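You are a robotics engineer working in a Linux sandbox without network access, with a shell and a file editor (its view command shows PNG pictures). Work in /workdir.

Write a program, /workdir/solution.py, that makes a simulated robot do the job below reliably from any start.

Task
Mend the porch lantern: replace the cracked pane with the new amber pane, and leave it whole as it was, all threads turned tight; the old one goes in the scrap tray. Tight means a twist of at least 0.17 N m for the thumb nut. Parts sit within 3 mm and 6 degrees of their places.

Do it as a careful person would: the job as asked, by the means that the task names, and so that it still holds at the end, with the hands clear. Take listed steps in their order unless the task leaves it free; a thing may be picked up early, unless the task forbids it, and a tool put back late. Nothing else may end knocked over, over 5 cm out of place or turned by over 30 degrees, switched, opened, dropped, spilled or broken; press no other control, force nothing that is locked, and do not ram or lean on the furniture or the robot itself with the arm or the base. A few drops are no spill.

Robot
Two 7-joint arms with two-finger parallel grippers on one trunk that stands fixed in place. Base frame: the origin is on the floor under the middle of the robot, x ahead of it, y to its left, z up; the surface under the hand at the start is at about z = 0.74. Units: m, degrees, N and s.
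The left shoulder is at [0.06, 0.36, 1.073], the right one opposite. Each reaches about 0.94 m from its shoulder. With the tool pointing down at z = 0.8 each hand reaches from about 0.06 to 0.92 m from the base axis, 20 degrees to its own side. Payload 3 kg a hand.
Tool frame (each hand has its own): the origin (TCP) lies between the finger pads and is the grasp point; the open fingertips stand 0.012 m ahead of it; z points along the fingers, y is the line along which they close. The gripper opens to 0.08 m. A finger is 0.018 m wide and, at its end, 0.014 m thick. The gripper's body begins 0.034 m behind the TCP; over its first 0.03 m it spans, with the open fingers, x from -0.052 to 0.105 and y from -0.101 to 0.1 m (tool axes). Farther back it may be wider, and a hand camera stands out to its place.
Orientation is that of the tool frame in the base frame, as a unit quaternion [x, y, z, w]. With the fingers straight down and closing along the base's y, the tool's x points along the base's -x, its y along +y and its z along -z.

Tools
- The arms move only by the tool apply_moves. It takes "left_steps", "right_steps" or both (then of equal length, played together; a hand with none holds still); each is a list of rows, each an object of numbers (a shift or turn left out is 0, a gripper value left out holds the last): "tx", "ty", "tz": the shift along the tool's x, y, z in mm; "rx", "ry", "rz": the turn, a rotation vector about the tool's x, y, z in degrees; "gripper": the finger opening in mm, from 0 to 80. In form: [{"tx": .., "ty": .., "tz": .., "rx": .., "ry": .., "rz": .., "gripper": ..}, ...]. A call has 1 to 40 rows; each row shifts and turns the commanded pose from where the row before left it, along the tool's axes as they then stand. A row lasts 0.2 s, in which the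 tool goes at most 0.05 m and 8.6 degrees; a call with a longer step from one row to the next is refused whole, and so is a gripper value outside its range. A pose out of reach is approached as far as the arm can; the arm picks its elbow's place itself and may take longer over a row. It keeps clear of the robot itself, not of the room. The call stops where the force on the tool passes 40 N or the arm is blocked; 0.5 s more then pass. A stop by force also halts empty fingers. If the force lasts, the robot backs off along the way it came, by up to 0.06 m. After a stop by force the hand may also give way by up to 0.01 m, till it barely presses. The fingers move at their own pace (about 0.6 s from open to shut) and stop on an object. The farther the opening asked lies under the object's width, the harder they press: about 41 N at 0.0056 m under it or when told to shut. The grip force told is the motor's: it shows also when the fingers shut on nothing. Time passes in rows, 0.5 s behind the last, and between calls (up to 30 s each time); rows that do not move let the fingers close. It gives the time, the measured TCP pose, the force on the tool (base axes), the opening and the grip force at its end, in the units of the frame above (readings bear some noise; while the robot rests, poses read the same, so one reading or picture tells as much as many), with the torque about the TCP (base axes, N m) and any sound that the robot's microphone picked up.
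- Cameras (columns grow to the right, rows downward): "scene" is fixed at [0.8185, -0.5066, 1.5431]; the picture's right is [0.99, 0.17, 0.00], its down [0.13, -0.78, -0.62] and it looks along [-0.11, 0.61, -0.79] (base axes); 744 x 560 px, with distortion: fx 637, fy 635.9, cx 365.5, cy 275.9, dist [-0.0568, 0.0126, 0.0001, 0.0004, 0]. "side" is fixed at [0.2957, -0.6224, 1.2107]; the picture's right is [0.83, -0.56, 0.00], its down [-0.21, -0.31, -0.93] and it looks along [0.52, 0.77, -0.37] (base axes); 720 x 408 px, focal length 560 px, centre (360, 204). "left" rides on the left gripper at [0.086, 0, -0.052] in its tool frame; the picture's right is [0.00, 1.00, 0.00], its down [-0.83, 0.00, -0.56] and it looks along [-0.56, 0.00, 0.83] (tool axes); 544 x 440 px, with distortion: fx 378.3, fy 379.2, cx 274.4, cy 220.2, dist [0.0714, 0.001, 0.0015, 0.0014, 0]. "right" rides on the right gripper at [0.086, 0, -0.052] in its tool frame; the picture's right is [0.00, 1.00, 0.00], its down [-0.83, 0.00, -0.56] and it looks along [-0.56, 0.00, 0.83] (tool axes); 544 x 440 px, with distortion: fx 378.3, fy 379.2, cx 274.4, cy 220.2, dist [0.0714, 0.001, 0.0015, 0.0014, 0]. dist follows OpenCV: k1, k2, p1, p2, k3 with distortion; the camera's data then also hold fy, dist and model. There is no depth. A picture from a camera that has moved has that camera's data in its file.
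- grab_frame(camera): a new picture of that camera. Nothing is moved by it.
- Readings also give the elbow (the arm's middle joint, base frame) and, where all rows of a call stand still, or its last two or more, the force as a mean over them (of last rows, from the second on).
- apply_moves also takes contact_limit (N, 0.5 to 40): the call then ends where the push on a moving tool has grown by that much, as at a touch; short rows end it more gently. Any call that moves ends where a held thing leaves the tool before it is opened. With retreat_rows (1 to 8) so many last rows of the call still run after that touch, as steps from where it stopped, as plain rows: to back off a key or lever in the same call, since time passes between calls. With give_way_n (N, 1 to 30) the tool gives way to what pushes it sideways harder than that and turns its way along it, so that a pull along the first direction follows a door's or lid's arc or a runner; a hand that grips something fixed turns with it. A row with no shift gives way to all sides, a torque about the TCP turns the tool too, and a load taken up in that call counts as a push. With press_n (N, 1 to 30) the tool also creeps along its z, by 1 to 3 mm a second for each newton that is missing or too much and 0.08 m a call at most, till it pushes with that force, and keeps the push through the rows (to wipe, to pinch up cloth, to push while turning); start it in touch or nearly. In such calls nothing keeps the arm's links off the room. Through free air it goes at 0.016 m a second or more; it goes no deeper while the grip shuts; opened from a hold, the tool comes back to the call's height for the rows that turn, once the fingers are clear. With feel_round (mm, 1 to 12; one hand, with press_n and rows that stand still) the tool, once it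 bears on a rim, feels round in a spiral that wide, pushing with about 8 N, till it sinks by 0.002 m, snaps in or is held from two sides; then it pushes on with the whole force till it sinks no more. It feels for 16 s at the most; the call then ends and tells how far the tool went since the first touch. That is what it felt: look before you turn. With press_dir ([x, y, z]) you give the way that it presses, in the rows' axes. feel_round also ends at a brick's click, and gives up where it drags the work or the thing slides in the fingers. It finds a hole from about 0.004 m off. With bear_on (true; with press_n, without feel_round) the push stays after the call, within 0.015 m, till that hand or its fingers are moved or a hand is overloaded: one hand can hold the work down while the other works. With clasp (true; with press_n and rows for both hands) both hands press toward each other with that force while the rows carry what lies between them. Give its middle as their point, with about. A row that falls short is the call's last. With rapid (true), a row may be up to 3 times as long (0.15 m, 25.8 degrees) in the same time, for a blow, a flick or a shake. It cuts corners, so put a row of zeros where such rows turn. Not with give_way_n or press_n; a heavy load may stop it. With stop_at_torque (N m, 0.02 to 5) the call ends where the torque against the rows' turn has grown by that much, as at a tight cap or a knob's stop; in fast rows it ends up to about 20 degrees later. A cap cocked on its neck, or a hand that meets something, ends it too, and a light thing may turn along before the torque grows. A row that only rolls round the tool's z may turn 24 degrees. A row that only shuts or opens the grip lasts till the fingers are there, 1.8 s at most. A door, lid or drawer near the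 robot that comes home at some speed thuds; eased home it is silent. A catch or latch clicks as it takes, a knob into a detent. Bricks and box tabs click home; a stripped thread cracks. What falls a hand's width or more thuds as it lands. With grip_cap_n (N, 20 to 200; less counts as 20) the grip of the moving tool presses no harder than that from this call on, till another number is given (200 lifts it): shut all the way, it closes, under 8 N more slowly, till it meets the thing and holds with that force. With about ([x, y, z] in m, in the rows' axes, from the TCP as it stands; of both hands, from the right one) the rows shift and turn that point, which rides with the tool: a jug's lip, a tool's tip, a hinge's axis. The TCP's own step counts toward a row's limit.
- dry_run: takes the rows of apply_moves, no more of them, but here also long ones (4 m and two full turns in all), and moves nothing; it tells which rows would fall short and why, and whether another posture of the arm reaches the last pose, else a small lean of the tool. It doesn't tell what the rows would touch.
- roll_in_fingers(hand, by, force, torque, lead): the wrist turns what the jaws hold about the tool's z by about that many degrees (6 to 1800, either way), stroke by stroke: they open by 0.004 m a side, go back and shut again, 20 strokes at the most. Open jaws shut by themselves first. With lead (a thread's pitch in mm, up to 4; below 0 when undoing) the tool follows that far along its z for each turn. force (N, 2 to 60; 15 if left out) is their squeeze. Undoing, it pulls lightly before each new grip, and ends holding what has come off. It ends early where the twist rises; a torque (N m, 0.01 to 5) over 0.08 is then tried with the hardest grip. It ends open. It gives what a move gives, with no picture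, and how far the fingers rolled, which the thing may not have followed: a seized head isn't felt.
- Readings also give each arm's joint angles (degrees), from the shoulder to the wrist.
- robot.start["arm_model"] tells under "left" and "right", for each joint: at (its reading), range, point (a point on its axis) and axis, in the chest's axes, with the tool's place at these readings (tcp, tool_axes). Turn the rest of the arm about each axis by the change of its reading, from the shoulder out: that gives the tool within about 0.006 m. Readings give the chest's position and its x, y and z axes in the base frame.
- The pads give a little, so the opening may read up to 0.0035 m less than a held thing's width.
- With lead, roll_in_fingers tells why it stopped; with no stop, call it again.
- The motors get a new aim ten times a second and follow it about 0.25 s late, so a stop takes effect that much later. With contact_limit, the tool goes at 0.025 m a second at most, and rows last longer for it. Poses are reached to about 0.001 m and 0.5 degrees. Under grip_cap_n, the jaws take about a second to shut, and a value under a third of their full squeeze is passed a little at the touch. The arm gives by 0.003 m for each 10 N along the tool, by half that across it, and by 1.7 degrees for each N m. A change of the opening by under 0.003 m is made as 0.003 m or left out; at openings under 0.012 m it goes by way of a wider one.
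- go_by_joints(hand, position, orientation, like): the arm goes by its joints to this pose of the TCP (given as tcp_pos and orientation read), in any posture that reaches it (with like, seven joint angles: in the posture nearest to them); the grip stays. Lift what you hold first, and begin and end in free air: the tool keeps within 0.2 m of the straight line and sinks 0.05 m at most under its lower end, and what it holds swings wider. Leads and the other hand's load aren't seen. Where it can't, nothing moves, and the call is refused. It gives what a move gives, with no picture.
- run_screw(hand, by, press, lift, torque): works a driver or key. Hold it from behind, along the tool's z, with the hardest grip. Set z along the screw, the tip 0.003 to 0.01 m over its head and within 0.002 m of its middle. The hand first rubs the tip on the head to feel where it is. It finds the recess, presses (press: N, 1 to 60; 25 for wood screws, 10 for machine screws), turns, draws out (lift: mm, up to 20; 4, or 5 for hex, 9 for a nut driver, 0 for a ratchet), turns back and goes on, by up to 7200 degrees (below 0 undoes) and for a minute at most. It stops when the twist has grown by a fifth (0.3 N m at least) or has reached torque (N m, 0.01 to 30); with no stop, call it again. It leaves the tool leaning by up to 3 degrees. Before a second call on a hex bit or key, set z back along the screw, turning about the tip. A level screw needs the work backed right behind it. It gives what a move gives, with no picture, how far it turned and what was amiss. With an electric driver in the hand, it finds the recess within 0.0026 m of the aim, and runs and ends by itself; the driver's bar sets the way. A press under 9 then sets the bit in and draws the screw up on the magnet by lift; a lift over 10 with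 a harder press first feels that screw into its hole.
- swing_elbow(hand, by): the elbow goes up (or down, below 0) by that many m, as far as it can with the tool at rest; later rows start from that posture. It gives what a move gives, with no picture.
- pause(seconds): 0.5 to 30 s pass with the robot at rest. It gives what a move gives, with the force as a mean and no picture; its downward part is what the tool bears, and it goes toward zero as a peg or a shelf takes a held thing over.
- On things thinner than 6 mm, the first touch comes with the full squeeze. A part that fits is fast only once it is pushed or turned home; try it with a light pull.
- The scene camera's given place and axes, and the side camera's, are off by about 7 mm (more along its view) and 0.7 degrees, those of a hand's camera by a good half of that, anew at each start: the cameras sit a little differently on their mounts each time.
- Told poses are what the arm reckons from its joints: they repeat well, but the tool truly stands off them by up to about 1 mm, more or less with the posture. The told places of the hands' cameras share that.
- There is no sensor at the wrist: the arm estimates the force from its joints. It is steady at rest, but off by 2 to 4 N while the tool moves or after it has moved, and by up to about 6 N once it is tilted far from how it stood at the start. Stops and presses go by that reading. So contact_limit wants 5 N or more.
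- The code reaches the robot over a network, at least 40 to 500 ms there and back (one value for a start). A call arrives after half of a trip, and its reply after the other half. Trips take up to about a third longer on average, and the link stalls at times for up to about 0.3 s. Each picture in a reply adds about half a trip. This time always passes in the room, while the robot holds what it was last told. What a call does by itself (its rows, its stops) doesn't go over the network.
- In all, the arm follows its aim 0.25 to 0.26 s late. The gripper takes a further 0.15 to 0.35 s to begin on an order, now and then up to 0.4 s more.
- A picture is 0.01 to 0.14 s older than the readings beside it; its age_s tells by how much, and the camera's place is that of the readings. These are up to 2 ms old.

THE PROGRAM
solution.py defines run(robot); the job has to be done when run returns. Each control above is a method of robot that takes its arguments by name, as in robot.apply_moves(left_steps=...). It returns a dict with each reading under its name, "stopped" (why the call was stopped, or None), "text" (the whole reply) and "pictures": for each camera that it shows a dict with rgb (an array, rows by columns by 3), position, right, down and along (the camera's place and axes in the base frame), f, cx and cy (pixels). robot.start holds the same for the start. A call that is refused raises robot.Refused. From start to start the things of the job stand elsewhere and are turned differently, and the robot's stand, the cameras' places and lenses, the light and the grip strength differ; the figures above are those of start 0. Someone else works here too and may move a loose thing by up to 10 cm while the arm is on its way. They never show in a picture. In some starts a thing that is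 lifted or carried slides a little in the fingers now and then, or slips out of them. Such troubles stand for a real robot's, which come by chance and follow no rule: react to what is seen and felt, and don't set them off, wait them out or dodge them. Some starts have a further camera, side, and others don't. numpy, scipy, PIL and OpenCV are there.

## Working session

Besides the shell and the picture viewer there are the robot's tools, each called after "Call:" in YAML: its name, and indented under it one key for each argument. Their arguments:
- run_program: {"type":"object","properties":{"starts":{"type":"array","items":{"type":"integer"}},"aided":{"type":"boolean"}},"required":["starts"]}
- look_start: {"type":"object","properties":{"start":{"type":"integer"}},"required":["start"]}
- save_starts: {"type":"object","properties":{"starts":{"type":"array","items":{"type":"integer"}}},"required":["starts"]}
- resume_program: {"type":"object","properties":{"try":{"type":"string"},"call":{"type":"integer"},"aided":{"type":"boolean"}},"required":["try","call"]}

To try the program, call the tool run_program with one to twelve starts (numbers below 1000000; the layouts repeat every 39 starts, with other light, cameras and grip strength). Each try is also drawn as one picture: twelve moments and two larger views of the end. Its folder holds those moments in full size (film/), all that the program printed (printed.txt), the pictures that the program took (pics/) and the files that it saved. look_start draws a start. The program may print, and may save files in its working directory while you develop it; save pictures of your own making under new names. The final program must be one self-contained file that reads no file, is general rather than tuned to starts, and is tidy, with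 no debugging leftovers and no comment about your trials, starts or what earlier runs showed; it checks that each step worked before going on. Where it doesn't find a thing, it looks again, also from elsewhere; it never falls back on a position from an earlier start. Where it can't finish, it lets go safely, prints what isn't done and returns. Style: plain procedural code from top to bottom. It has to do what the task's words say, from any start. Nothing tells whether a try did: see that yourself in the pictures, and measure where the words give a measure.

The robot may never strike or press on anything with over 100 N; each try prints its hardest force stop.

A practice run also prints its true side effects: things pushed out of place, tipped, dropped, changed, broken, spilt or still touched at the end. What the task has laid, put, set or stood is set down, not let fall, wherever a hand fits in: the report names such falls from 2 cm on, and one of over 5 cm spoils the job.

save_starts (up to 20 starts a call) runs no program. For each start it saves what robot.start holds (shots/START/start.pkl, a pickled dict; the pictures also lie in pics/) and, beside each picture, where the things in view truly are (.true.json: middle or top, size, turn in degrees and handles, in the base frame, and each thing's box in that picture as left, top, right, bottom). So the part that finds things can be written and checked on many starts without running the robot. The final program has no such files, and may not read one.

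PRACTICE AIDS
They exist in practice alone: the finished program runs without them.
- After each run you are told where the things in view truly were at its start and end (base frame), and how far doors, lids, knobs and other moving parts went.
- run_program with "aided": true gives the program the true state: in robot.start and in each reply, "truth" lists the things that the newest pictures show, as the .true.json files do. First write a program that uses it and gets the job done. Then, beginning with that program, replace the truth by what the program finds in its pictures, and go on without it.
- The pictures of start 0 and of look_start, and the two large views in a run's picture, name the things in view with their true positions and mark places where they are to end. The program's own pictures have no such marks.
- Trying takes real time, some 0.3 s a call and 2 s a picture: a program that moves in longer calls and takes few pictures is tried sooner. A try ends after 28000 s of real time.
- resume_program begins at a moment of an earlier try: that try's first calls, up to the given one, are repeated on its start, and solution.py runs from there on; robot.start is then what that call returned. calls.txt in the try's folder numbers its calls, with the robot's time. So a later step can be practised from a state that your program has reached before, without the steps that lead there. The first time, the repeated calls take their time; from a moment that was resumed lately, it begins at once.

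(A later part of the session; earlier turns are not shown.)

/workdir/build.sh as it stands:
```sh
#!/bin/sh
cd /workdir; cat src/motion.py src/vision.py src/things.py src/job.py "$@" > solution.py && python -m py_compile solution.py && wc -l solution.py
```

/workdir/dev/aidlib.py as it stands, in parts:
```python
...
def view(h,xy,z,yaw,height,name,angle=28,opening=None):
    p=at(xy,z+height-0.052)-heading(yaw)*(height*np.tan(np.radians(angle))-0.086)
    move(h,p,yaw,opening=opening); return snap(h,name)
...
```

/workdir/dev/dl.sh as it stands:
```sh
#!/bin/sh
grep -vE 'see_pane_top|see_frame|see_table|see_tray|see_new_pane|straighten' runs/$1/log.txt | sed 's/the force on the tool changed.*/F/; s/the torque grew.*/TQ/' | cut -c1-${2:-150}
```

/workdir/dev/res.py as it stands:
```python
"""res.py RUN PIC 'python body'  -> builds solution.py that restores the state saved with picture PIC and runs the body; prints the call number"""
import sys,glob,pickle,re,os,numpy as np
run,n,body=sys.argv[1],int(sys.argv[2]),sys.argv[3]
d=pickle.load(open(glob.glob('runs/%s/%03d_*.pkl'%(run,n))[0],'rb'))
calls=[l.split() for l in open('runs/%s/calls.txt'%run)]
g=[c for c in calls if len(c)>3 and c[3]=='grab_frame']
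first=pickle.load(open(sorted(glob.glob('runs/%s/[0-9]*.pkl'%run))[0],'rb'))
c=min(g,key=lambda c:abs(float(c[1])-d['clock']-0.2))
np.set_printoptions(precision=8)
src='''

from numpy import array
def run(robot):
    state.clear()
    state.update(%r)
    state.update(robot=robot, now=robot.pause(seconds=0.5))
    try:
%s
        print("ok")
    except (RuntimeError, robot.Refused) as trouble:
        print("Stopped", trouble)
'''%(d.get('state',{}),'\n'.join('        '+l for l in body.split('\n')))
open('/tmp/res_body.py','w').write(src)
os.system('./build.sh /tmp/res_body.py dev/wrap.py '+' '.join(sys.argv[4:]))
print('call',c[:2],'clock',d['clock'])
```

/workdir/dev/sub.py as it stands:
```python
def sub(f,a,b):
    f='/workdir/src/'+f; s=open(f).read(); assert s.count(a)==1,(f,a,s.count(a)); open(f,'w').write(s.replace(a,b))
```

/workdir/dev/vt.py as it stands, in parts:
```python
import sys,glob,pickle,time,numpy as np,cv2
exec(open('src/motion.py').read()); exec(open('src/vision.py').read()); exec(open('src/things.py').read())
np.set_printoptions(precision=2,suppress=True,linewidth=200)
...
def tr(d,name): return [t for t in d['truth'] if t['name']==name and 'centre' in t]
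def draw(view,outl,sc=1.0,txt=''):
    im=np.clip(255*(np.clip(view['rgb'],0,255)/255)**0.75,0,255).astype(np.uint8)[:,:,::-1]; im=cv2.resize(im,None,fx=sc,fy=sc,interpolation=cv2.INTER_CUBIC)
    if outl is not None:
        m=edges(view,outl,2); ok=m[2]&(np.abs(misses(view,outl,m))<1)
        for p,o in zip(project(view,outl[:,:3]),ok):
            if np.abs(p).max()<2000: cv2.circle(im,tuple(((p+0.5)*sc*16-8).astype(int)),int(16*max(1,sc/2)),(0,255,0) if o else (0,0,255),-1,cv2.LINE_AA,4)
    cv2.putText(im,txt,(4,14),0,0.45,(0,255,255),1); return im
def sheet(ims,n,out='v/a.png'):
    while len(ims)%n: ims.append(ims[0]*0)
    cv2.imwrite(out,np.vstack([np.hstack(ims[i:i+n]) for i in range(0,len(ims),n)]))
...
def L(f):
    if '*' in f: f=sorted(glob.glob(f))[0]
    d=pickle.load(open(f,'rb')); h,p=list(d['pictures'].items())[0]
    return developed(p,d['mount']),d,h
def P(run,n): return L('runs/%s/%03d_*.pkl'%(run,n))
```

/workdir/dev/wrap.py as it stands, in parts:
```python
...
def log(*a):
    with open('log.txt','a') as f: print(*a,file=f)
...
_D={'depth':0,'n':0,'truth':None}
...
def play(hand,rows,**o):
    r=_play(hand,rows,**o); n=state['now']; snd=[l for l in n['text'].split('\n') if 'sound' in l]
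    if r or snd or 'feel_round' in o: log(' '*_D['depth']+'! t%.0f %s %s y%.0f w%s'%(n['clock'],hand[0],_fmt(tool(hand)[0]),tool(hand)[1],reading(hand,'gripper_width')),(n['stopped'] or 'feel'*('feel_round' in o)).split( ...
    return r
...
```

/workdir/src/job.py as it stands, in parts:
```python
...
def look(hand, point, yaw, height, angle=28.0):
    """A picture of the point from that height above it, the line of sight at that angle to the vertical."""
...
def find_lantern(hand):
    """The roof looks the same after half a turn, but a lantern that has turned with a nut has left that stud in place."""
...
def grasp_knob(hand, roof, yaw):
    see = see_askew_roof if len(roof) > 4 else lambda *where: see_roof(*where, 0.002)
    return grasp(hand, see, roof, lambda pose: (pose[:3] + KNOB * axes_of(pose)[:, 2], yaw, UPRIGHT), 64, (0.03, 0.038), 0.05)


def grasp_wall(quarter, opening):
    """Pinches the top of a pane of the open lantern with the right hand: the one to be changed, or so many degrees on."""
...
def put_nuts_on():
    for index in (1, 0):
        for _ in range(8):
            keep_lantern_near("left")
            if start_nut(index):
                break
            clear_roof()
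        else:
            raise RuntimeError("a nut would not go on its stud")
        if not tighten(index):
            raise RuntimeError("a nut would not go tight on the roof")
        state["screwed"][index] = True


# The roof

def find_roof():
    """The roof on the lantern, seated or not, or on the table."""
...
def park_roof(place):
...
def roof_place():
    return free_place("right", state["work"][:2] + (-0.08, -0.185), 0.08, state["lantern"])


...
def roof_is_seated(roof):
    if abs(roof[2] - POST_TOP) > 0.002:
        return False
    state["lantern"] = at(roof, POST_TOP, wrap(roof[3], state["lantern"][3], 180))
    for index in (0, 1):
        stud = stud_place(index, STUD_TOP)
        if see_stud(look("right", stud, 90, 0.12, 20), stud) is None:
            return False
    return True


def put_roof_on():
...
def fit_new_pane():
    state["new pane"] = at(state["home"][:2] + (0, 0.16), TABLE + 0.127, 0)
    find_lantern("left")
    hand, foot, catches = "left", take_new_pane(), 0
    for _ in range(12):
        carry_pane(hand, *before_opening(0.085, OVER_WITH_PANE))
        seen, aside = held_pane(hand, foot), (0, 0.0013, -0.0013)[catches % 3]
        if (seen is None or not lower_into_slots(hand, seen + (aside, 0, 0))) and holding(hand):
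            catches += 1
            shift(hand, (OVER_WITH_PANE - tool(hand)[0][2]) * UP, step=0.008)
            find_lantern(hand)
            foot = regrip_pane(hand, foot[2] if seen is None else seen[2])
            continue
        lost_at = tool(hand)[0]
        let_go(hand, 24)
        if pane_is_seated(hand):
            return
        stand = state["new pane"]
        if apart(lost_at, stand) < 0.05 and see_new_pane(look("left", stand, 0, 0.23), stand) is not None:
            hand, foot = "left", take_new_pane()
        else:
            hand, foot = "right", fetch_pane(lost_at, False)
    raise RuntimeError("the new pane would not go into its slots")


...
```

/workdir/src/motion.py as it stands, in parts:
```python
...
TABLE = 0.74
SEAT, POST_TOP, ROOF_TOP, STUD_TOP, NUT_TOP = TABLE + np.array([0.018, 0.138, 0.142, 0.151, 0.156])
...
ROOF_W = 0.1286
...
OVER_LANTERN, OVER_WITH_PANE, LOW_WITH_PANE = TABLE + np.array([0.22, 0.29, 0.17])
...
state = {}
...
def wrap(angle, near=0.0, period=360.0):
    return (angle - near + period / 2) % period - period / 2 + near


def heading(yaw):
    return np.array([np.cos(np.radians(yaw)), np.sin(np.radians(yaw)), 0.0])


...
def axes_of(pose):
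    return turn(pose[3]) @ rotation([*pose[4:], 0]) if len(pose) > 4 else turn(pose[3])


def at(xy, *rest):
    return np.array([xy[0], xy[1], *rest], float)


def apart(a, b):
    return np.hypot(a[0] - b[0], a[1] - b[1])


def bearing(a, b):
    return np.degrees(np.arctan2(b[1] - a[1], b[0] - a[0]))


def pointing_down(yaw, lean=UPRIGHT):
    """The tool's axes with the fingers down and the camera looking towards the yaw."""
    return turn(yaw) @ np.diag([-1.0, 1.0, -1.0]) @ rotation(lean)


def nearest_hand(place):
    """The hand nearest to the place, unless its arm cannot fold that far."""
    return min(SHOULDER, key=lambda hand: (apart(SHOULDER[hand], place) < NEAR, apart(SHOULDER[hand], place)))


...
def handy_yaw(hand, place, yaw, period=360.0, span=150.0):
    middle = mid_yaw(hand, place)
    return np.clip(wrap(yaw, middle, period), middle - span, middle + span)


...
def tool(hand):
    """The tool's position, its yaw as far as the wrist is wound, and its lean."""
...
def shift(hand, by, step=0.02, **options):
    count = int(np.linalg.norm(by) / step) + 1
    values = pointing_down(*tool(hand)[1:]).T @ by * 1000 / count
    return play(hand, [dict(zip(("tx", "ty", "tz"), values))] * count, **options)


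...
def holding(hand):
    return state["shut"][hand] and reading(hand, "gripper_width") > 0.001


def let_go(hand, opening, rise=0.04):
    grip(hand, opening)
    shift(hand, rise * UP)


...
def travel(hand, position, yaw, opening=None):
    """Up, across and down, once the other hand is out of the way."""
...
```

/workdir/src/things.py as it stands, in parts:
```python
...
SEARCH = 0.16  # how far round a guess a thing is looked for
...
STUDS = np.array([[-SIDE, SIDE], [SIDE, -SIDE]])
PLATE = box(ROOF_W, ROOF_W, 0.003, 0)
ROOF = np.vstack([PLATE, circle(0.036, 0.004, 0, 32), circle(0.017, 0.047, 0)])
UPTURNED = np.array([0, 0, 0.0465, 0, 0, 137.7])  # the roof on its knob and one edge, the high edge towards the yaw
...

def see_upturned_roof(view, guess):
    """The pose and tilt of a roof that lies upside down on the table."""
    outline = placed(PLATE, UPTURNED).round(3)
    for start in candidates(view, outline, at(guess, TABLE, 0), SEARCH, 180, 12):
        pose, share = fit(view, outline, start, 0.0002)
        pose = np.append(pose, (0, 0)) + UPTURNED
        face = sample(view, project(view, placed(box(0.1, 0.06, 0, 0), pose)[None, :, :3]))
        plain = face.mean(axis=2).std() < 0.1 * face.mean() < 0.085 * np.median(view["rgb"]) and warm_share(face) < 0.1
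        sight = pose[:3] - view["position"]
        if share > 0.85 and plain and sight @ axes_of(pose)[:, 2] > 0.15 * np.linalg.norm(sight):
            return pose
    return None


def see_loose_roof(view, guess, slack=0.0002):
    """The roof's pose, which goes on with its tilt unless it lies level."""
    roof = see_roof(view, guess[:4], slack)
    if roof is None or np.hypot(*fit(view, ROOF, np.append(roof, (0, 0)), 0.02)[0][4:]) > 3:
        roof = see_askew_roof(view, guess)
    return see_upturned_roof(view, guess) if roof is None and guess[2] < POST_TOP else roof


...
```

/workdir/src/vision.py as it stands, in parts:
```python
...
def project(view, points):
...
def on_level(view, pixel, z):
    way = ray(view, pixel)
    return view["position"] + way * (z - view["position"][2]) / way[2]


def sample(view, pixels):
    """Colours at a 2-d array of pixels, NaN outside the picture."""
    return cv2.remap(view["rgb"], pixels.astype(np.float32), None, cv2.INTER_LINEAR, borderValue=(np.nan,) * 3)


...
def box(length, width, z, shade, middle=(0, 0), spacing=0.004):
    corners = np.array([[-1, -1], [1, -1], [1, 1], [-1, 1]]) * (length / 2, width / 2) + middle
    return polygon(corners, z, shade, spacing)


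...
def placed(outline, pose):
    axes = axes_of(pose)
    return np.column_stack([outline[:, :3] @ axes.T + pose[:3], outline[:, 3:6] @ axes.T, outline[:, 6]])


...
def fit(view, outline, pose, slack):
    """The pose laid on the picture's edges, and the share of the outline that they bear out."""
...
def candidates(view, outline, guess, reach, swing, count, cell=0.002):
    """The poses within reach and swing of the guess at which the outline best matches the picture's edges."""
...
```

View /workdir/v/a.png

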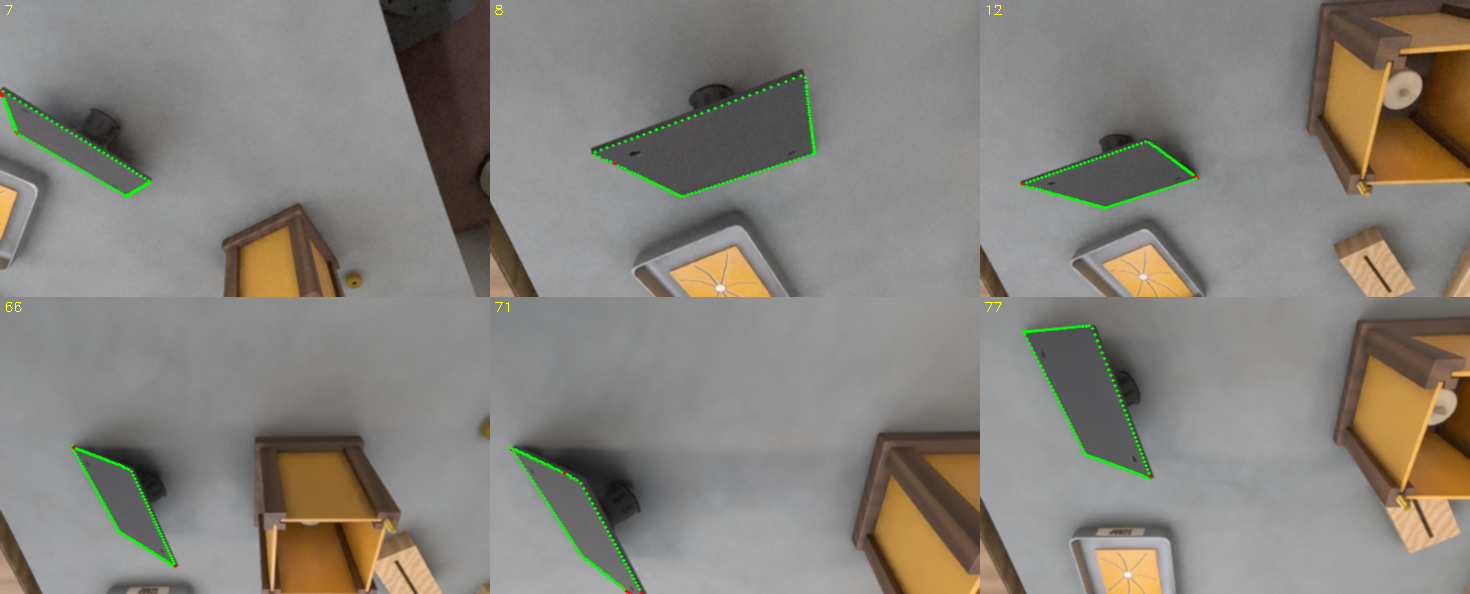

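```bash
cd /workdir && python3 - <<'E'
exec(open('dev/sub.py').read())
s=open('src/things.py').read()
a=s.index('def see_upturned_roof'); b=s.index('def see_loose_roof')
s=s[:a]+'''def see_upturned_roof(view, guess):
    """The pose and tilt of a roof that lies upside down on the table."""
    outline, found = placed(box(ROOF_W, ROOF_W, 0.002, 0), UPTURNED).round(3), []
    for start in candidates(view, outline, at(guess, TABLE, 0), SEARCH, 180, 12):
        pose, share = fit(view, outline, start, 0.0002)
        pose = np.append(pose, (0, 0)) + UPTURNED
        face = sample(view, project(view, placed(box(0.06, 0.1, 0, 0), pose)[None, :, :3])).mean(axis=2)
        sight = (pose[:3] - view["position"]) / np.linalg.norm(pose[:3] - view["position"])
        plain, dark = face.std() < 0.1 * face.mean(), face.mean() < 0.8 * np.median(view["rgb"])
        if share > 0.7 and plain and dark and sight @ axes_of(pose)[:, 2] > 0.15:
            found.append((share, pose))
    return max(found, key=lambda pair: pair[0], default=(0, None))[1]


'''+s[b:]
s=s.replace('''PLATE = box(ROOF_W, ROOF_W, 0.003, 0)
ROOF = np.vstack([PLATE, circle''','''ROOF = np.vstack([box(ROOF_W, ROOF_W, 0.003, 0), circle''')
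open('src/things.py','w').write(s)
E
cat > /tmp/t3.py <<'E'
exec(open('dev/vt.py').read())
import random
for r,ns in (('075_start117',range(1,14)),('070_start103',(66,68,71,72,73,74,75,76,77,78))):
  out=[]
  for n in ns:
    v,d,h=P(r,n); T=tr(d,'lantern roof')
    g=at(on_level(v,(274,220),TABLE),TABLE,0)
    p=see_upturned_roof(v,g)
    out.append('%d:%s'%(n,None if p is None else np.round(p[[0,1,3]]*[1000,1000,1]).astype(int)))
  print(r,*out)
random.seed(1)
fs=[f for f in glob.glob('runs/06[08]_*/*.pkl') if any(k in f for k in('find_roof','free_place','find_nut','find_loose','lies_in'))]
bad=0
for f in random.sample(fs,50):
    v,d,h=L(f); g=at(on_level(v,(274,220),TABLE),TABLE,0); T=tr(d,'lantern roof')
    p=see_loose_roof(v,g)
    if p is not None and (len(p)>4 or not T or apart(p,T[0]['centre'])>0.005): print(f,p,T[0]['centre'] if T else None,T[0]['tilt'] if T else None)
E
python3 /tmp/t3.py;  python3 dev/res.py 071_start117 98 'put_roof_on()'
```

```text
075_start117 1:None 2:None 3:None 4:None 5:None 6:None 7:[ 592 -131 -160] 8:[ 592 -130 -160] 9:None 10:None 11:None 12:[ 591 -131 -160] 13:None
070_start103 66:[ 450 -183  102] 68:[ 450 -183  102] 71:[ 450 -184  102] 72:[ 450 -183  102] 73:[ 449 -182  100] 74:None 75:None 76:[ 452 -181  101] 77:[ 450 -182  102] 78:None
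runs/068_start103/084_find_roof.pkl [ 0.4  -0.09  0.75  1.75  8.44 -0.19] [0.398, -0.098, 0.776] 8
1710 solution.py
call ['503', '1177.2'] clock 1176.7
```

Call:
resume_program:
  try: "071_start117"
  call: 503
  aided: true

```text
start 117: the program ran to its end; ended at 1412 s after 95 calls; force stops 0; side effects: lantern frame was pushed out of place; picture: runs/076_start117/film.png
truly, at the start (base frame, m): amber pane middle [0.752, 0.181, 0.807], turned 36.0 degrees; amber pane middle [0.728, -0.001, 0.817], turned 0.0 degrees; amber pane middle [0.728, 0.091, 0.817], turned -180.0 degrees; lantern roof middle [0.728, 0.045, 0.905], turned -90.0 degrees; thumb nut middle [0.682, 0.091, 0.889], turned -90.0 degrees; thumb nut middle [0.774, -0.001, 0.889], turned -90.0 degrees; cracked pane middle [0.682, 0.045, 0.817], turned -90.0 degrees; scrap tray top [0.768, -0.101, 0.744], turned 95.0 degrees; stop peg middle [0.708, 0.468, 0.767], turned -90.0 degrees; aluminum fence middle [0.748, 0.417, 0.766], turned 0.0 degrees; pine blank middle [0.748, 0.333, 0.749], turned 0.0 degrees; star knob middle [0.62, 0.545, 0.752], turned 90.0 degrees; scrap tray middle [0.768, -0.101, 0.752], turned 95.0 degrees; peg holder middle [0.748, 0.44, 0.75], turned -90.0 degrees; pane stand middle [0.75, 0.184, 0.755], turned 36.0 degrees
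truly, at the end (base frame, m): amber pane middle [0.535, 0.127, 0.817], turned -88.0 degrees; amber pane middle [0.488, 0.172, 0.817], turned -178.0 degrees; amber pane middle [0.443, 0.124, 0.817], turned -88.0 degrees; amber pane middle [0.491, 0.079, 0.817], turned 2.0 degrees; lantern roof middle [0.489, 0.126, 0.905], turned -88.0 degrees; thumb nut middle [0.482, 0.266, 0.747], turned 180.0 degrees; thumb nut middle [0.423, 0.225, 0.747], turned -158.0 degrees; cracked pane middle [0.788, -0.136, 0.745], turned 117.0 degrees; scrap tray top [0.772, -0.142, 0.744], turned 117.0 degrees; lantern frame middle [0.49, 0.125, 0.815], turned 92.0 degrees; pane stand middle [0.75, 0.184, 0.755], turned 36.0 degrees; pine blank middle [0.748, 0.333, 0.749], turned 0.0 degrees; aluminum fence middle [0.748, 0.417, 0.766], turned 0.0 degrees; star knob middle [0.62, 0.545, 0.752], turned 90.0 degrees; stop peg middle [0.708, 0.468, 0.767], turned -90.0 degrees; peg holder middle [0.748, 0.44, 0.75], turned -90.0 degrees
ok
clock 1410.9 pics 25 cpu 56
```

```bash
cd /workdir && sh dev/dl.sh 076_start117 130 | grep -v "None"
```

```text
> put_roof_on t1179
 > draw_lantern_from t1186 [0.4660 -0.0276 0.7400 -178.0] (0,90,180,270)
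  grasp ok t1206 [0.4911 0.0712 0.8591] w0.0025
 see_upturned_roof #7 [0.5919 -0.1310 0.7865 -160.2 0.0000 137.7] T:roof d[18.9, 8.0] z0.766 y-70 t138
 see_upturned_roof #8 [0.5917 -0.1304 0.7865 -160.1 0.0000 137.7] T:roof d[18.7, 8.6] z0.766 y-70 t138
 free_place #9 [0.4136 -0.1591]
 > park_roof t1252 [0.4136 -0.1591]
  see_upturned_roof #10 [0.5915 -0.1301 0.7865 -160.0 0.0000 137.7] T:roof d[18.5, 8.9] z0.766 y-70 t138
  see_upturned_roof #11 [0.5917 -0.1305 0.7865 -160.1 0.0000 137.7] T:roof d[18.7, 8.5] z0.766 y-70 t138
  > turn_roof_over t1263 [0.5917 -0.1305 0.7865 -160.1 0.0000 137.7] [0.4136 -0.1591]
   grasp ok t1284 [0.5510 -0.1452 0.8248] w0.0133
   ! t1302 r [0.4138 -0.1587 0.8247] y75 w0.0039 F
  see_roof #13 [0.3743 -0.1482 0.7401 -14.3] q0.94 T:roof d[-0.7, 0.8] z0.767 y-104 t0
  see_roof #14 [0.3746 -0.1484 0.7401 -14.2] q0.91 T:roof d[-0.4, 0.6] z0.767 y-104 t0
  see_roof #15 [0.3749 -0.1482 0.7402 -14.3] q0.90 T:roof d[-0.1, 0.8] z0.767 y-104 t0
  grasp ok t1331 [0.3745 -0.1483 0.7781] w0.0327
   ! t1347 r [0.4135 -0.1596 0.7777] y75 w0.0327 F
  set_down #15 True
  see_roof #16 [0.4129 -0.1595 0.7400 -6.4] q0.84 T:roof d[-1.1, 0.5] z0.767 y-96 t0
  see_roof #17 [0.4132 -0.1592 0.7401 -6.4] q0.79 T:roof d[-0.8, 0.8] z0.767 y-96 t0
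 see_roof #18 [0.4131 -0.1590 0.7400 -6.3] q0.84 T:roof d[-0.9, 1.0] z0.767 y-96 t0
 see_roof #19 [0.4130 -0.1591 0.7401 -6.4] q0.83 T:roof d[-1.0, 0.9] z0.767 y-96 t0
 see_roof #21 [0.4134 -0.1590 0.7403 -6.4] q0.90 T:roof d[-0.6, 1.0] z0.767 y-96 t0
 grasp ok t1385 [0.4135 -0.1592 0.7781] w0.0327
 see_held_roof #22 [0.4891 0.1271 0.9234 2.1] T:roof d[0.1, 1.1] z0.950 y-88 t0
 ! t1395 r [0.4893 0.1272 0.9160] y83 w0.0327 F
 see_roof #23 [0.4886 0.1272 0.8781 1.5624] q0.91 T:roof d[-0.4, 1.2] z0.905 y-88 t0
 see_stud #24 [0.5367 0.0814 0.8910]
 see_stud #25 [0.4418 0.1706 0.8910]
```

View /workdir/runs/076_start117/film.png

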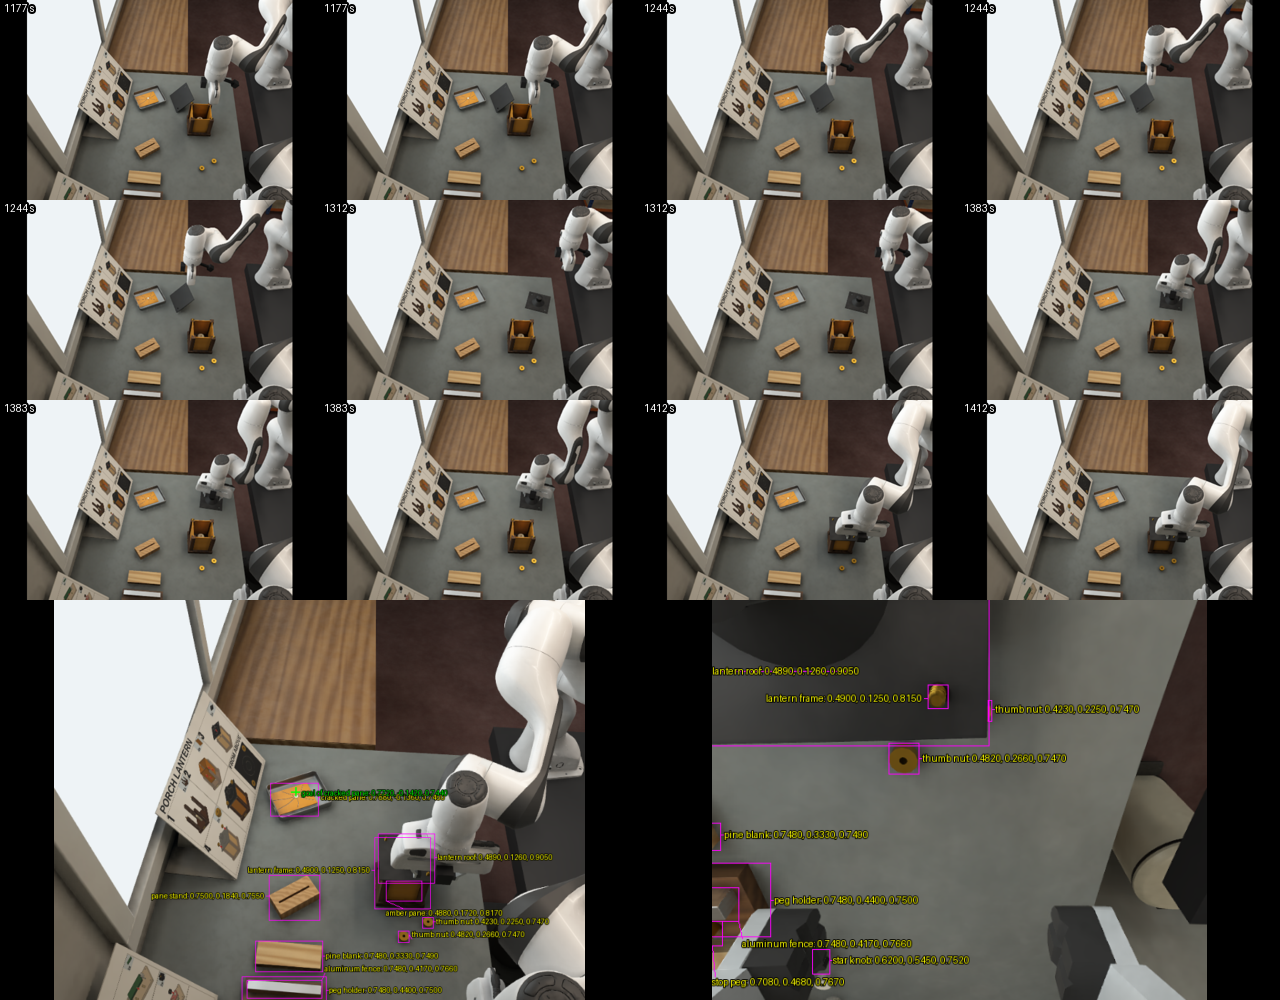

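```bash
cd /workdir && cat > /tmp/body2.txt <<'E'
rng=np.random.default_rng(SEED)
place=state["work"][:2]+(-0.08,-0.185)
def restore():
    lantern=find_lantern("right")
    if apart(lantern,state["work"])>0.03:
        way=at(state["work"][:2]-lantern[:2],0)
        q=min((0,90,180,270),key=lambda y:abs(wrap(lantern[3]+state["side"]+y-bearing(lantern,state["work"]))))
        grasp_wall(q,24); shift("right",way,step=0.006); state["lantern"]=lantern+at(way,0,0); let_go("right",24); lantern=find_lantern("right")
    return lantern
park_roof(place)
for k in range(12):
    dist=rng.uniform(0.0,0.085)
    lantern=restore()
    roof=find_roof(); first=handy_yaw("right",roof,bearing(roof,lantern)); roof=grasp_knob("right",roof,first)
    if roof is None: continue
    yaw=handy_yaw("right",lantern,lantern[3]-roof[3]+first,180)+rng.uniform(-20,20)
    out=heading(bearing(lantern,roof)); sg=rng.choice([-1,1])
    travel("right",at(lantern[:3]+(dist-sg*0.045)*out,OVER_LANTERN),yaw)
    if holding("right"):
        v=pointing_down(yaw).T@(sg*0.02*out)*1000
        play("right",[dict(tx=v[0],ty=v[1],gripper=64),dict(tx=v[0],ty=v[1]),dict(tx=v[0]/2,ty=v[1]/2),{},{}])
    state["roof"]=at(tool("right")[0],POST_TOP,roof[3]); let_go("right",64); look("right",at(lantern[:3]+0.08*out,TABLE),0,0.36)
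    log("DROP",k,round(dist,3),sg,[(round(apart(t["centre"],lantern),3),t["centre"][2],t["tilt"]) for t in _D["truth"] if t["name"]=="lantern roof"])
    if k%2:
        put_roof_on(); log("ON"); state["roofed"]=False
    park_roof(place)
E
python3 dev/res.py 074_start119 53 "$(sed s/SEED/2/ /tmp/body2.txt)"
```

```text
1735 solution.py
call ['286', '575.9'] clock 575.7
```

Call:
resume_program:
  try: "074_start119"
  call: 286
  aided: true

```text
start 119: the program ran to its end; ended at 1257 s after 406 calls; force stops 0; side effects: lantern frame was pushed out of place; picture: runs/077_start119/film.png
truly, at the start (base frame, m): amber pane middle [0.672, 0.106, 0.807], turned 5.0 degrees; amber pane middle [0.778, -0.101, 0.817], turned 0.0 degrees; amber pane middle [0.778, -0.009, 0.817], turned -180.0 degrees; lantern roof middle [0.778, -0.055, 0.905], turned -90.0 degrees; thumb nut middle [0.732, -0.009, 0.889], turned -90.0 degrees; thumb nut middle [0.824, -0.101, 0.889], turned -90.0 degrees; cracked pane middle [0.732, -0.055, 0.817], turned -90.0 degrees; scrap tray top [0.808, -0.29, 0.744], turned -90.0 degrees; pane stand middle [0.672, 0.109, 0.755], turned 5.0 degrees
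truly, at the end (base frame, m): amber pane middle [0.672, 0.106, 0.807], turned 5.0 degrees; amber pane middle [0.541, -0.006, 0.817], turned -178.0 degrees; amber pane middle [0.497, -0.053, 0.817], turned -88.0 degrees; amber pane middle [0.544, -0.098, 0.817], turned 2.0 degrees; lantern roof middle [0.517, -0.091, 0.905], turned 98.0 degrees; thumb nut middle [0.531, 0.191, 0.747], turned 175.0 degrees; thumb nut middle [0.49, 0.059, 0.747], turned -180.0 degrees; cracked pane middle [0.589, -0.05, 0.817], turned 92.0 degrees; scrap tray top [0.808, -0.29, 0.744], turned -90.0 degrees; lantern frame middle [0.543, -0.052, 0.815], turned 92.0 degrees; pane stand middle [0.672, 0.109, 0.755], turned 5.0 degrees; scrap tray middle [0.808, -0.29, 0.752], turned -90.0 degrees
Stopped the roof would not go on
clock 1256.7 pics 90 cpu 96
```

```bash
cd /workdir && sh dev/dl.sh 077_start119 130 | grep -E "DROP|ON|askew|upturned|MISS|left the|draw_|turn_roof|put_roof" ; sh dev/dl.sh 077_start119 130 | tail -22
```

```text
 see_askew_roof #1 [0.5295 -0.0835 0.8830 -176.5 1.8985 7.3] T:roof d[2.5, 0.5] z0.910 y93 t8
 see_askew_roof #2 [0.5295 -0.0834 0.8833 -176.6 1.8116 7.2] T:roof d[2.5, 0.6] z0.910 y93 t8
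DROP 0 0.022 -1 [(np.float64(0.048), 0.905, 0)]
DROP 1 0.008 1 [(np.float64(0.016), 0.916, 10)]
> put_roof_on t732
 see_askew_roof #19 [0.5469 -0.0407 0.8894 -174.2 6.4 -7.4] T:roof d[-3.1, -2.7] z0.916 y96 t10
  see_askew_roof #21 [0.5471 -0.0405 0.8895 -174.2 6.3 -7.4] T:roof d[-2.9, -2.5] z0.916 y96 t10
  see_askew_roof #22 [0.5462 -0.0406 0.8897 -174.3 6.3 -7.3] T:roof d[-3.8, -2.6] z0.916 y96 t10
ON
DROP 2 0.062 1 [(np.float64(0.036), 0.91, 7)]
 see_askew_roof #42 [0.5265 -0.0810 0.8829 -189.4 -1.4446 7.3] T:roof d[2.5, 1.0] z0.910 y81 t7
 see_askew_roof #43 [0.5264 -0.0810 0.8831 -189.4 -1.4352 7.2] T:roof d[2.4, 1.0] z0.910 y81 t7
DROP 3 0.023 -1 [(np.float64(0.047), 0.905, 0)]
> put_roof_on t1000
 ! t1157 r [0.5183 -0.0912 0.9158] y90 w0.0328 F
 see_roof #76 [0.5176 -0.0911 0.8783 -172.3] q0.93 T:roof d[-1.4, 0.9] z0.905 y98 t0
 see_stud #77 [0.5697 -0.1326 0.8910]
 see_stud #78 None
 see_roof #79 [0.5183 -0.0909 0.8785 -172.4] q0.91 T:roof d[-0.7, 1.1] z0.905 y98 t0
 grasp ok t1183 [0.5182 -0.0916 0.9170] w0.0328
 see_held_roof #80 [0.5168 -0.0906 0.9219 -172.2] T:roof d[-0.2, 0.4] z0.949 y98 t0
 ! t1192 r [0.5174 -0.0913 0.9169] y90 w0.0328 F
 see_roof #81 [0.5169 -0.0901 0.8781 -172.1] q0.93 T:roof d[-1.1, 0.9] z0.905 y98 t0
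 see_stud #82 [0.5689 -0.1311 0.8910]
 see_stud #83 None
 see_roof #84 [0.5170 -0.0900 0.8781 -172.1] q0.90 T:roof d[-1.0, 1.0] z0.905 y98 t0
 grasp ok t1218 [0.5168 -0.0900 0.9156] w0.0328
 see_held_roof #85 [0.5167 -0.0911 0.9228 -171.9] T:roof d[-0.3, 0.9] z0.949 y98 t0
 ! t1225 r [0.5168 -0.0903 0.9156] y90 w0.0328 F
 see_roof #86 [0.5155 -0.0904 0.8781 -172.0] q0.92 T:roof d[-1.5, 0.6] z0.905 y98 t0
 see_stud #87 [0.5680 -0.1317 0.8910]
 see_stud #88 None
 see_roof #89 [0.5162 -0.0906 0.8782 -172.2] q0.92 T:roof d[-0.8, 0.4] z0.905 y98 t0
 grasp ok t1249 [0.5160 -0.0914 0.9166] w0.0328
 see_held_roof #90 [0.5152 -0.0900 0.9217 -172.0] T:roof d[-0.8, 1.0] z0.948 y98 t1
 ! t1254 r [0.5165 -0.0907 0.9164] y90 w0.0328 F
```

```bash
cd /workdir && python3 - <<'E'
exec(open('dev/sub.py').read())
sub('job.py','''    if abs(roof[2] - POST_TOP) > 0.002:
        return False
''','''    if len(roof) > 4 or abs(roof[2] - POST_TOP) > 0.002 or apart(roof, state["lantern"]) > 0.012:
        return False
''')
sub('job.py','''    for _ in range(8):
        roof = state["roof"] = find_roof()
        if len(roof) > 4:
            park_roof(roof_place())
            continue
        if roof_is_seated(roof):
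            state["roofed"] = True
            return
        hand, lantern, first = "right", state["lantern"], 90
        if roof[2] < TABLE + 0.01:
            hand = nearest_hand(roof)
            lantern = find_lantern(hand)
            first = handy_yaw(hand, roof, bearing(roof, lantern))
''','''    for _ in range(12):
        roof = state["roof"] = find_roof()
        if roof_is_seated(roof):
            state["roofed"] = True
            return
        if len(roof) > 4 or roof[2] > TABLE + 0.01:
            park_roof(roof_place())
            continue
        hand = nearest_hand(roof)
        lantern = find_lantern(hand)
        first = handy_yaw(hand, roof, bearing(roof, lantern))
''')
E
python3 dev/res.py 074_start119 53 "$(sed s/SEED/2/ /tmp/body2.txt)"
```

```text
1733 solution.py
call ['286', '575.9'] clock 575.7
```

Call:
resume_program:
  try: "074_start119"
  call: 286
  aided: true

```text
start 119: the program ran to its end; ended at 2378 s after 928 calls; force stops 0; side effects: lantern frame was pushed out of place; picture: runs/078_start119/film.png
truly, at the start (base frame, m): amber pane middle [0.672, 0.106, 0.807], turned 5.0 degrees; amber pane middle [0.778, -0.101, 0.817], turned 0.0 degrees; amber pane middle [0.778, -0.009, 0.817], turned -180.0 degrees; lantern roof middle [0.778, -0.055, 0.905], turned -90.0 degrees; thumb nut middle [0.732, -0.009, 0.889], turned -90.0 degrees; thumb nut middle [0.824, -0.101, 0.889], turned -90.0 degrees; cracked pane middle [0.732, -0.055, 0.817], turned -90.0 degrees; scrap tray top [0.808, -0.29, 0.744], turned -90.0 degrees; pane stand middle [0.672, 0.109, 0.755], turned 5.0 degrees
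truly, at the end (base frame, m): amber pane middle [0.672, 0.106, 0.807], turned 5.0 degrees; amber pane middle [0.539, -0.003, 0.817], turned -178.0 degrees; amber pane middle [0.495, -0.05, 0.817], turned -88.0 degrees; amber pane middle [0.543, -0.095, 0.817], turned 2.0 degrees; lantern roof middle [0.463, -0.235, 0.767], turned -88.0 degrees; thumb nut middle [0.531, 0.191, 0.747], turned 175.0 degrees; thumb nut middle [0.49, 0.119, 0.747], turned 160.0 degrees; cracked pane middle [0.588, -0.047, 0.817], turned 92.0 degrees; scrap tray top [0.808, -0.29, 0.744], turned -90.0 degrees; lantern frame middle [0.541, -0.049, 0.815], turned 92.0 degrees
ok
clock 2377.5 pics 218 cpu 291
```

```bash
cd /workdir && sh dev/dl.sh 078_start119 130 | grep -E "DROP|ON|MISS|left the|draw_|turn_roof|put_roof" 
```

```text
DROP 0 0.022 -1 [(np.float64(0.046), 0.905, 0)]
DROP 1 0.008 1 [(np.float64(0.026), 0.91, 8)]
> put_roof_on t737
ON
  ! t869 r [0.4618 -0.2349 0.8974] y67 w0.0 the held thing left the tool; the commanded pose is 
DROP 2 0.062 1 [(np.float64(0.04), 0.91, 7)]
! t984 r [0.4619 -0.2348 0.9607] y66 w0.0 the held thing left the tool; the commanded pose is 
DROP 3 0.023 -1 [(np.float64(0.201), 0.767, 0)]
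> put_roof_on t989
 ! t1014 r [0.4612 -0.2357 0.9599] y67 w0.0 the held thing left the tool; the commanded pose is 
ON
DROP 4 0.048 1 [(np.float64(0.018), 0.916, 10)]
DROP 5 0.057 -1 [(np.float64(0.21), 0.766, 138)]
> put_roof_on t1222
 > draw_lantern_from t1232 [0.5195 -0.0974 0.7400 -191.2] (0,90,180,270)
  > turn_roof_over t1342 [0.4996 -0.2739 0.7864 100.9 0.0000 137.7] [0.4359 -0.1590]
ON
DROP 6 0.054 1 [(np.float64(0.03), 0.91, 8)]
DROP 7 0.033 1 [(np.float64(0.016), 0.916, 10)]
> put_roof_on t1665
 ! t1744 r [0.4606 -0.2346 0.9593] y67 w0.0 the held thing left the tool; the commanded pose is 
ON
DROP 8 0.029 1 [(np.float64(0.006), 0.912, 7)]
DROP 9 0.066 1 [(np.float64(0.049), 0.905, 0)]
> put_roof_on t1954
ON
DROP 10 0.079 1 [(np.float64(0.046), 0.909, 7)]
DROP 11 0.009 1 [(np.float64(0.014), 0.916, 10)]
> put_roof_on t2209
 ! t2284 r [0.4621 -0.2337 0.9488] y67 w0.0 the held thing left the tool; the commanded pose is 
ON
```

```bash
cd /workdir && python3 dev/res.py 071_start117 95 "$(sed 's/SEED/5/; s/rng.uniform(0.0,0.085)/rng.uniform(0.05,0.13)/' /tmp/body2.txt)"
```

```text
1733 solution.py
call ['488', '1144.7'] clock 1144.2
```

Call:
resume_program:
  try: "071_start117"
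  call: 488
  aided: true

```text
start 117: the program ran to its end; ended at 2517 s after 545 calls; force stops 0; side effects: lantern frame was pushed out of place; lantern roof was dropped, not set down; picture: runs/079_start117/film.png
truly, at the start (base frame, m): amber pane middle [0.752, 0.181, 0.807], turned 36.0 degrees; amber pane middle [0.728, -0.001, 0.817], turned 0.0 degrees; amber pane middle [0.728, 0.091, 0.817], turned -180.0 degrees; lantern roof middle [0.728, 0.045, 0.905], turned -90.0 degrees; thumb nut middle [0.682, 0.091, 0.889], turned -90.0 degrees; thumb nut middle [0.774, -0.001, 0.889], turned -90.0 degrees; cracked pane middle [0.682, 0.045, 0.817], turned -90.0 degrees; scrap tray top [0.768, -0.101, 0.744], turned 95.0 degrees; stop peg middle [0.708, 0.468, 0.767], turned -90.0 degrees; aluminum fence middle [0.748, 0.417, 0.766], turned 0.0 degrees; pine blank middle [0.748, 0.333, 0.749], turned 0.0 degrees; star knob middle [0.62, 0.545, 0.752], turned 90.0 degrees; scrap tray middle [0.768, -0.101, 0.752], turned 95.0 degrees; peg holder middle [0.748, 0.44, 0.75], turned -90.0 degrees; pane stand middle [0.75, 0.184, 0.755], turned 36.0 degrees
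truly, at the end (base frame, m): amber pane middle [0.533, 0.129, 0.817], turned -86.0 degrees; amber pane middle [0.483, 0.173, 0.817], turned -176.0 degrees; amber pane middle [0.44, 0.123, 0.817], turned -86.0 degrees; amber pane middle [0.489, 0.081, 0.817], turned 4.0 degrees; lantern roof middle [0.37, -0.203, 0.766], turned 80.0 degrees; thumb nut middle [0.482, 0.266, 0.747], turned 180.0 degrees; thumb nut middle [0.423, 0.225, 0.747], turned -158.0 degrees; cracked pane middle [0.788, -0.136, 0.745], turned 117.0 degrees; scrap tray top [0.772, -0.142, 0.744], turned 117.0 degrees; lantern frame middle [0.486, 0.126, 0.815], turned 94.0 degrees; star knob middle [0.62, 0.545, 0.752], turned 90.0 degrees
Stopped the roof is not to be seen
clock 2516.2 pics 134 cpu 342
```

```bash
cd /workdir && sh dev/dl.sh 079_start117 130 | grep -E "DROP|ON|MISS|left the|draw_|turn_roof|put_roof"; sh dev/dl.sh 079_start117 130 | tail -42 | grep -v "askew.*None"; python3 -c "
exec(open('dev/vt.py').read())
ims=[]
for n in (126,127,128,129,130,131):
    v,d,h=P('079_start117',n); ims.append(draw(v,None,0.8,str(n)))
sheet(ims,3)
"
```

```text
DROP 0 0.114 -1 [(np.float64(0.248), 0.766, 138)]
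 > draw_lantern_from t1199 [0.4449 -0.0722 0.7400 -187.0] (0,90,180,270)
 > turn_roof_over t1298 [0.6216 -0.1900 0.7865 -165.1 0.0000 137.7] [0.4136 -0.1591]
DROP 1 0.073 1 [(np.float64(0.043), 0.91, 7)]
> put_roof_on t1473
ON
DROP 2 0.081 -1 [(np.float64(0.279), 0.766, 138)]
 > draw_lantern_from t1671 [0.4646 -0.0402 0.7400 184.2] (0,90,180,270)
 > turn_roof_over t1764 [0.3476 -0.2264 0.7866 26.5 0.0000 137.7] [0.4136 -0.1591]
DROP 3 0.054 -1 [(np.float64(0.212), 0.766, 138)]
> put_roof_on t1940
 > draw_lantern_from t1952 [0.4733 -0.0178 0.7400 -22.9] (0,90,180,270)
  > turn_roof_over t2083 [0.6075 -0.1690 0.7865 154.4 0.0000 137.7] [0.4136 -0.1591]
ON
DROP 4 0.102 -1 [(np.float64(0.261), 0.766, 138)]
 > draw_lantern_from t2377 [0.4550 -0.0613 0.7400 3.4] (0,90,180,270)
see_roof #118 [0.4134 -0.1589 0.7401 3.4] q0.88 T:roof d[-0.6, 1.1] z0.767 y-87 t0
see_roof #119 [0.4137 -0.1586 0.7402 3.4] q0.92 T:roof d[-0.3, 1.4] z0.767 y-87 t0
grasp ok t2356 [0.4130 -0.1589 0.7785] w0.0327
DROP 4 0.102 -1 [(np.float64(0.261), 0.766, 138)]
> park_roof t2367 [0.4136 -0.1591]
 see_roof #121 None q0.42
 see_roof #122 None q0.54
 see_upturned_roof #122 None
 > draw_lantern_from t2377 [0.4550 -0.0613 0.7400 3.4] (0,90,180,270)
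  grasp ok t2398 [0.4901 0.0726 0.8592] w0.0023
 see_roof #125 None q0.33
 see_upturned_roof #125 None
 see_roof #126 None q0.37
 see_upturned_roof #126 [0.3665 -0.2215 0.7865 79.5 0.0000 137.7] T:roof d[-3.5, -18.5] z0.766 y80 t138
 see_roof #127 None q0.41
 see_upturned_roof #127 None
 see_roof #128 None q0.29
 see_upturned_roof #128 None
 see_roof #129 None q0.33
 see_upturned_roof #129 None
 see_roof #130 None q0.53
 see_upturned_roof #130 None
 see_roof #131 None q0.54
 see_upturned_roof #131 [0.3662 -0.2203 0.7866 78.9 0.0000 137.7] T:roof d[-3.8, -17.3] z0.766 y80 t138
 see_roof #132 None q0.42
 see_upturned_roof #132 None
 see_roof #133 None q0.51
 see_upturned_roof #133 None
 see_roof #134 None q0.40
 see_upturned_roof #134 None
```

View /workdir/v/a.png

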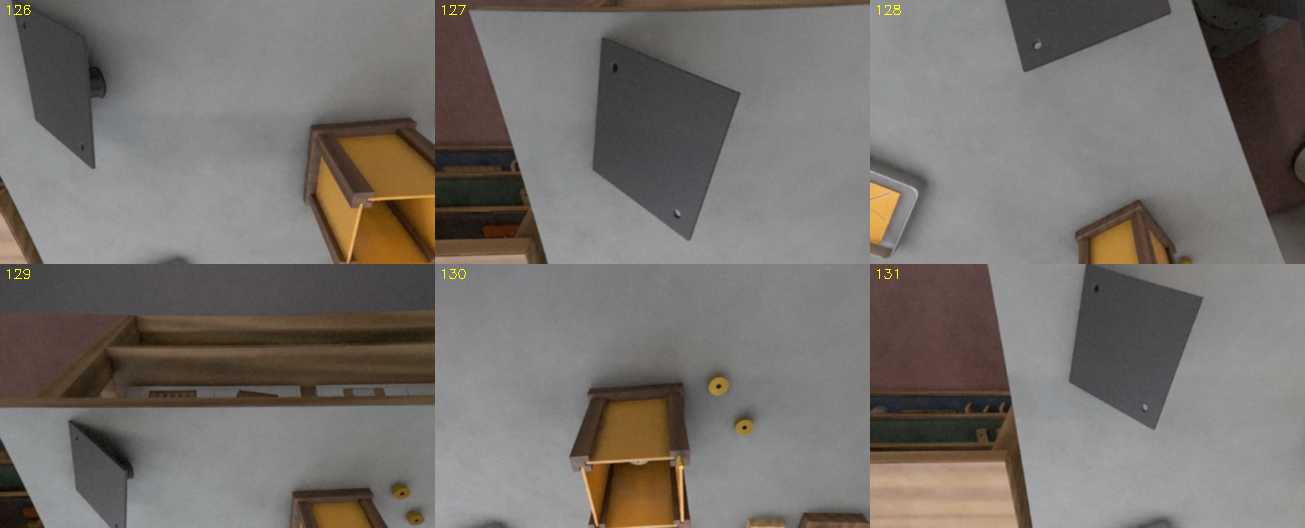

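```bash
cd /workdir && cat > /tmp/t2.py <<'E'
exec(open('dev/vt.py').read())
O=placed(box(ROOF_W,ROOF_W,0.002,0),UPTURNED).round(3)
ims=[]
for r,n,T in [('079_start117',n,(.3665,-.2215,TABLE,79.5)) for n in (126,127,129,131,132)]:
    v,d,h=P(r,n); T=np.array(T)
    p,s=fit(v,O,T,0.0002)
    c=candidates(v,O,T,SEARCH,180,12)
    k=[i for i,q in enumerate(c) if apart(q,T)<0.01 and abs(wrap(q[3]-T[3]))<6]
    pose=np.append(p,(0,0))+UPTURNED
    face = sample(v, project(v, placed(box(0.06, 0.1, 0, 0), pose)[None, :, :3]))
    sight = pose[:3] - v["position"]
    print(h,n,(p-T)*[1000,1000,1000,1],'%.2f'%s,k,'std %.2f dark %.2f facing %.2f'%(face.mean(axis=2).std()/face.mean(),face.mean()/np.median(v['rgb']),sight @ axes_of(pose)[:, 2]/np.linalg.norm(sight)), fit(v,O,T,0.002)[1], fit(v,box(ROOF_W,ROOF_W,0.002,0),pose,0.002))
    if n in (127,132): ims.append(draw(v,placed(O,p),1.3,str(n)))
sheet(ims,2)
E
python3 /tmp/t2.py
```

```text
right 126 [ 0.03  0.03 -0.04  0.  ] 0.99 [0, 1, 2] std 0.07 dark 0.42 facing 0.36 0.991869918699187 (array([  0.37,  -0.22,   0.79,  79.93,   0.6 , 137.69]), np.float64(0.991869918699187))
right 127 [-0.08  0.79  0.09 -1.15] 0.73 [0, 2, 3] std 0.13 dark 0.46 facing 0.70 1.0 (array([  0.37,  -0.22,   0.79,  80.02,   0.76, 137.73]), np.float64(0.9921875))
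right 129 [-0.2  -0.18 -0.04  0.02] 0.99 [] std 0.11 dark 1.04 facing 0.34 0.990909090909091 (array([  0.37,  -0.22,   0.79,  81.55,   3.73, 138.47]), np.float64(0.9724770642201835))
right 131 [-0.27  1.22  0.14 -0.6 ] 0.84 [0, 1, 3, 5] std 0.08 dark 0.42 facing 0.81 1.0 (array([  0.37,  -0.22,   0.79,  80.55,   1.36, 138.09]), np.float64(1.0))
right 132 [-0.27  0.76  0.08 -1.2 ] 0.70 [0, 1, 3] std 0.14 dark 0.47 facing 0.69 1.0 (array([  0.37,  -0.22,   0.79,  80.14,   0.87, 137.69]), np.float64(1.0))
```

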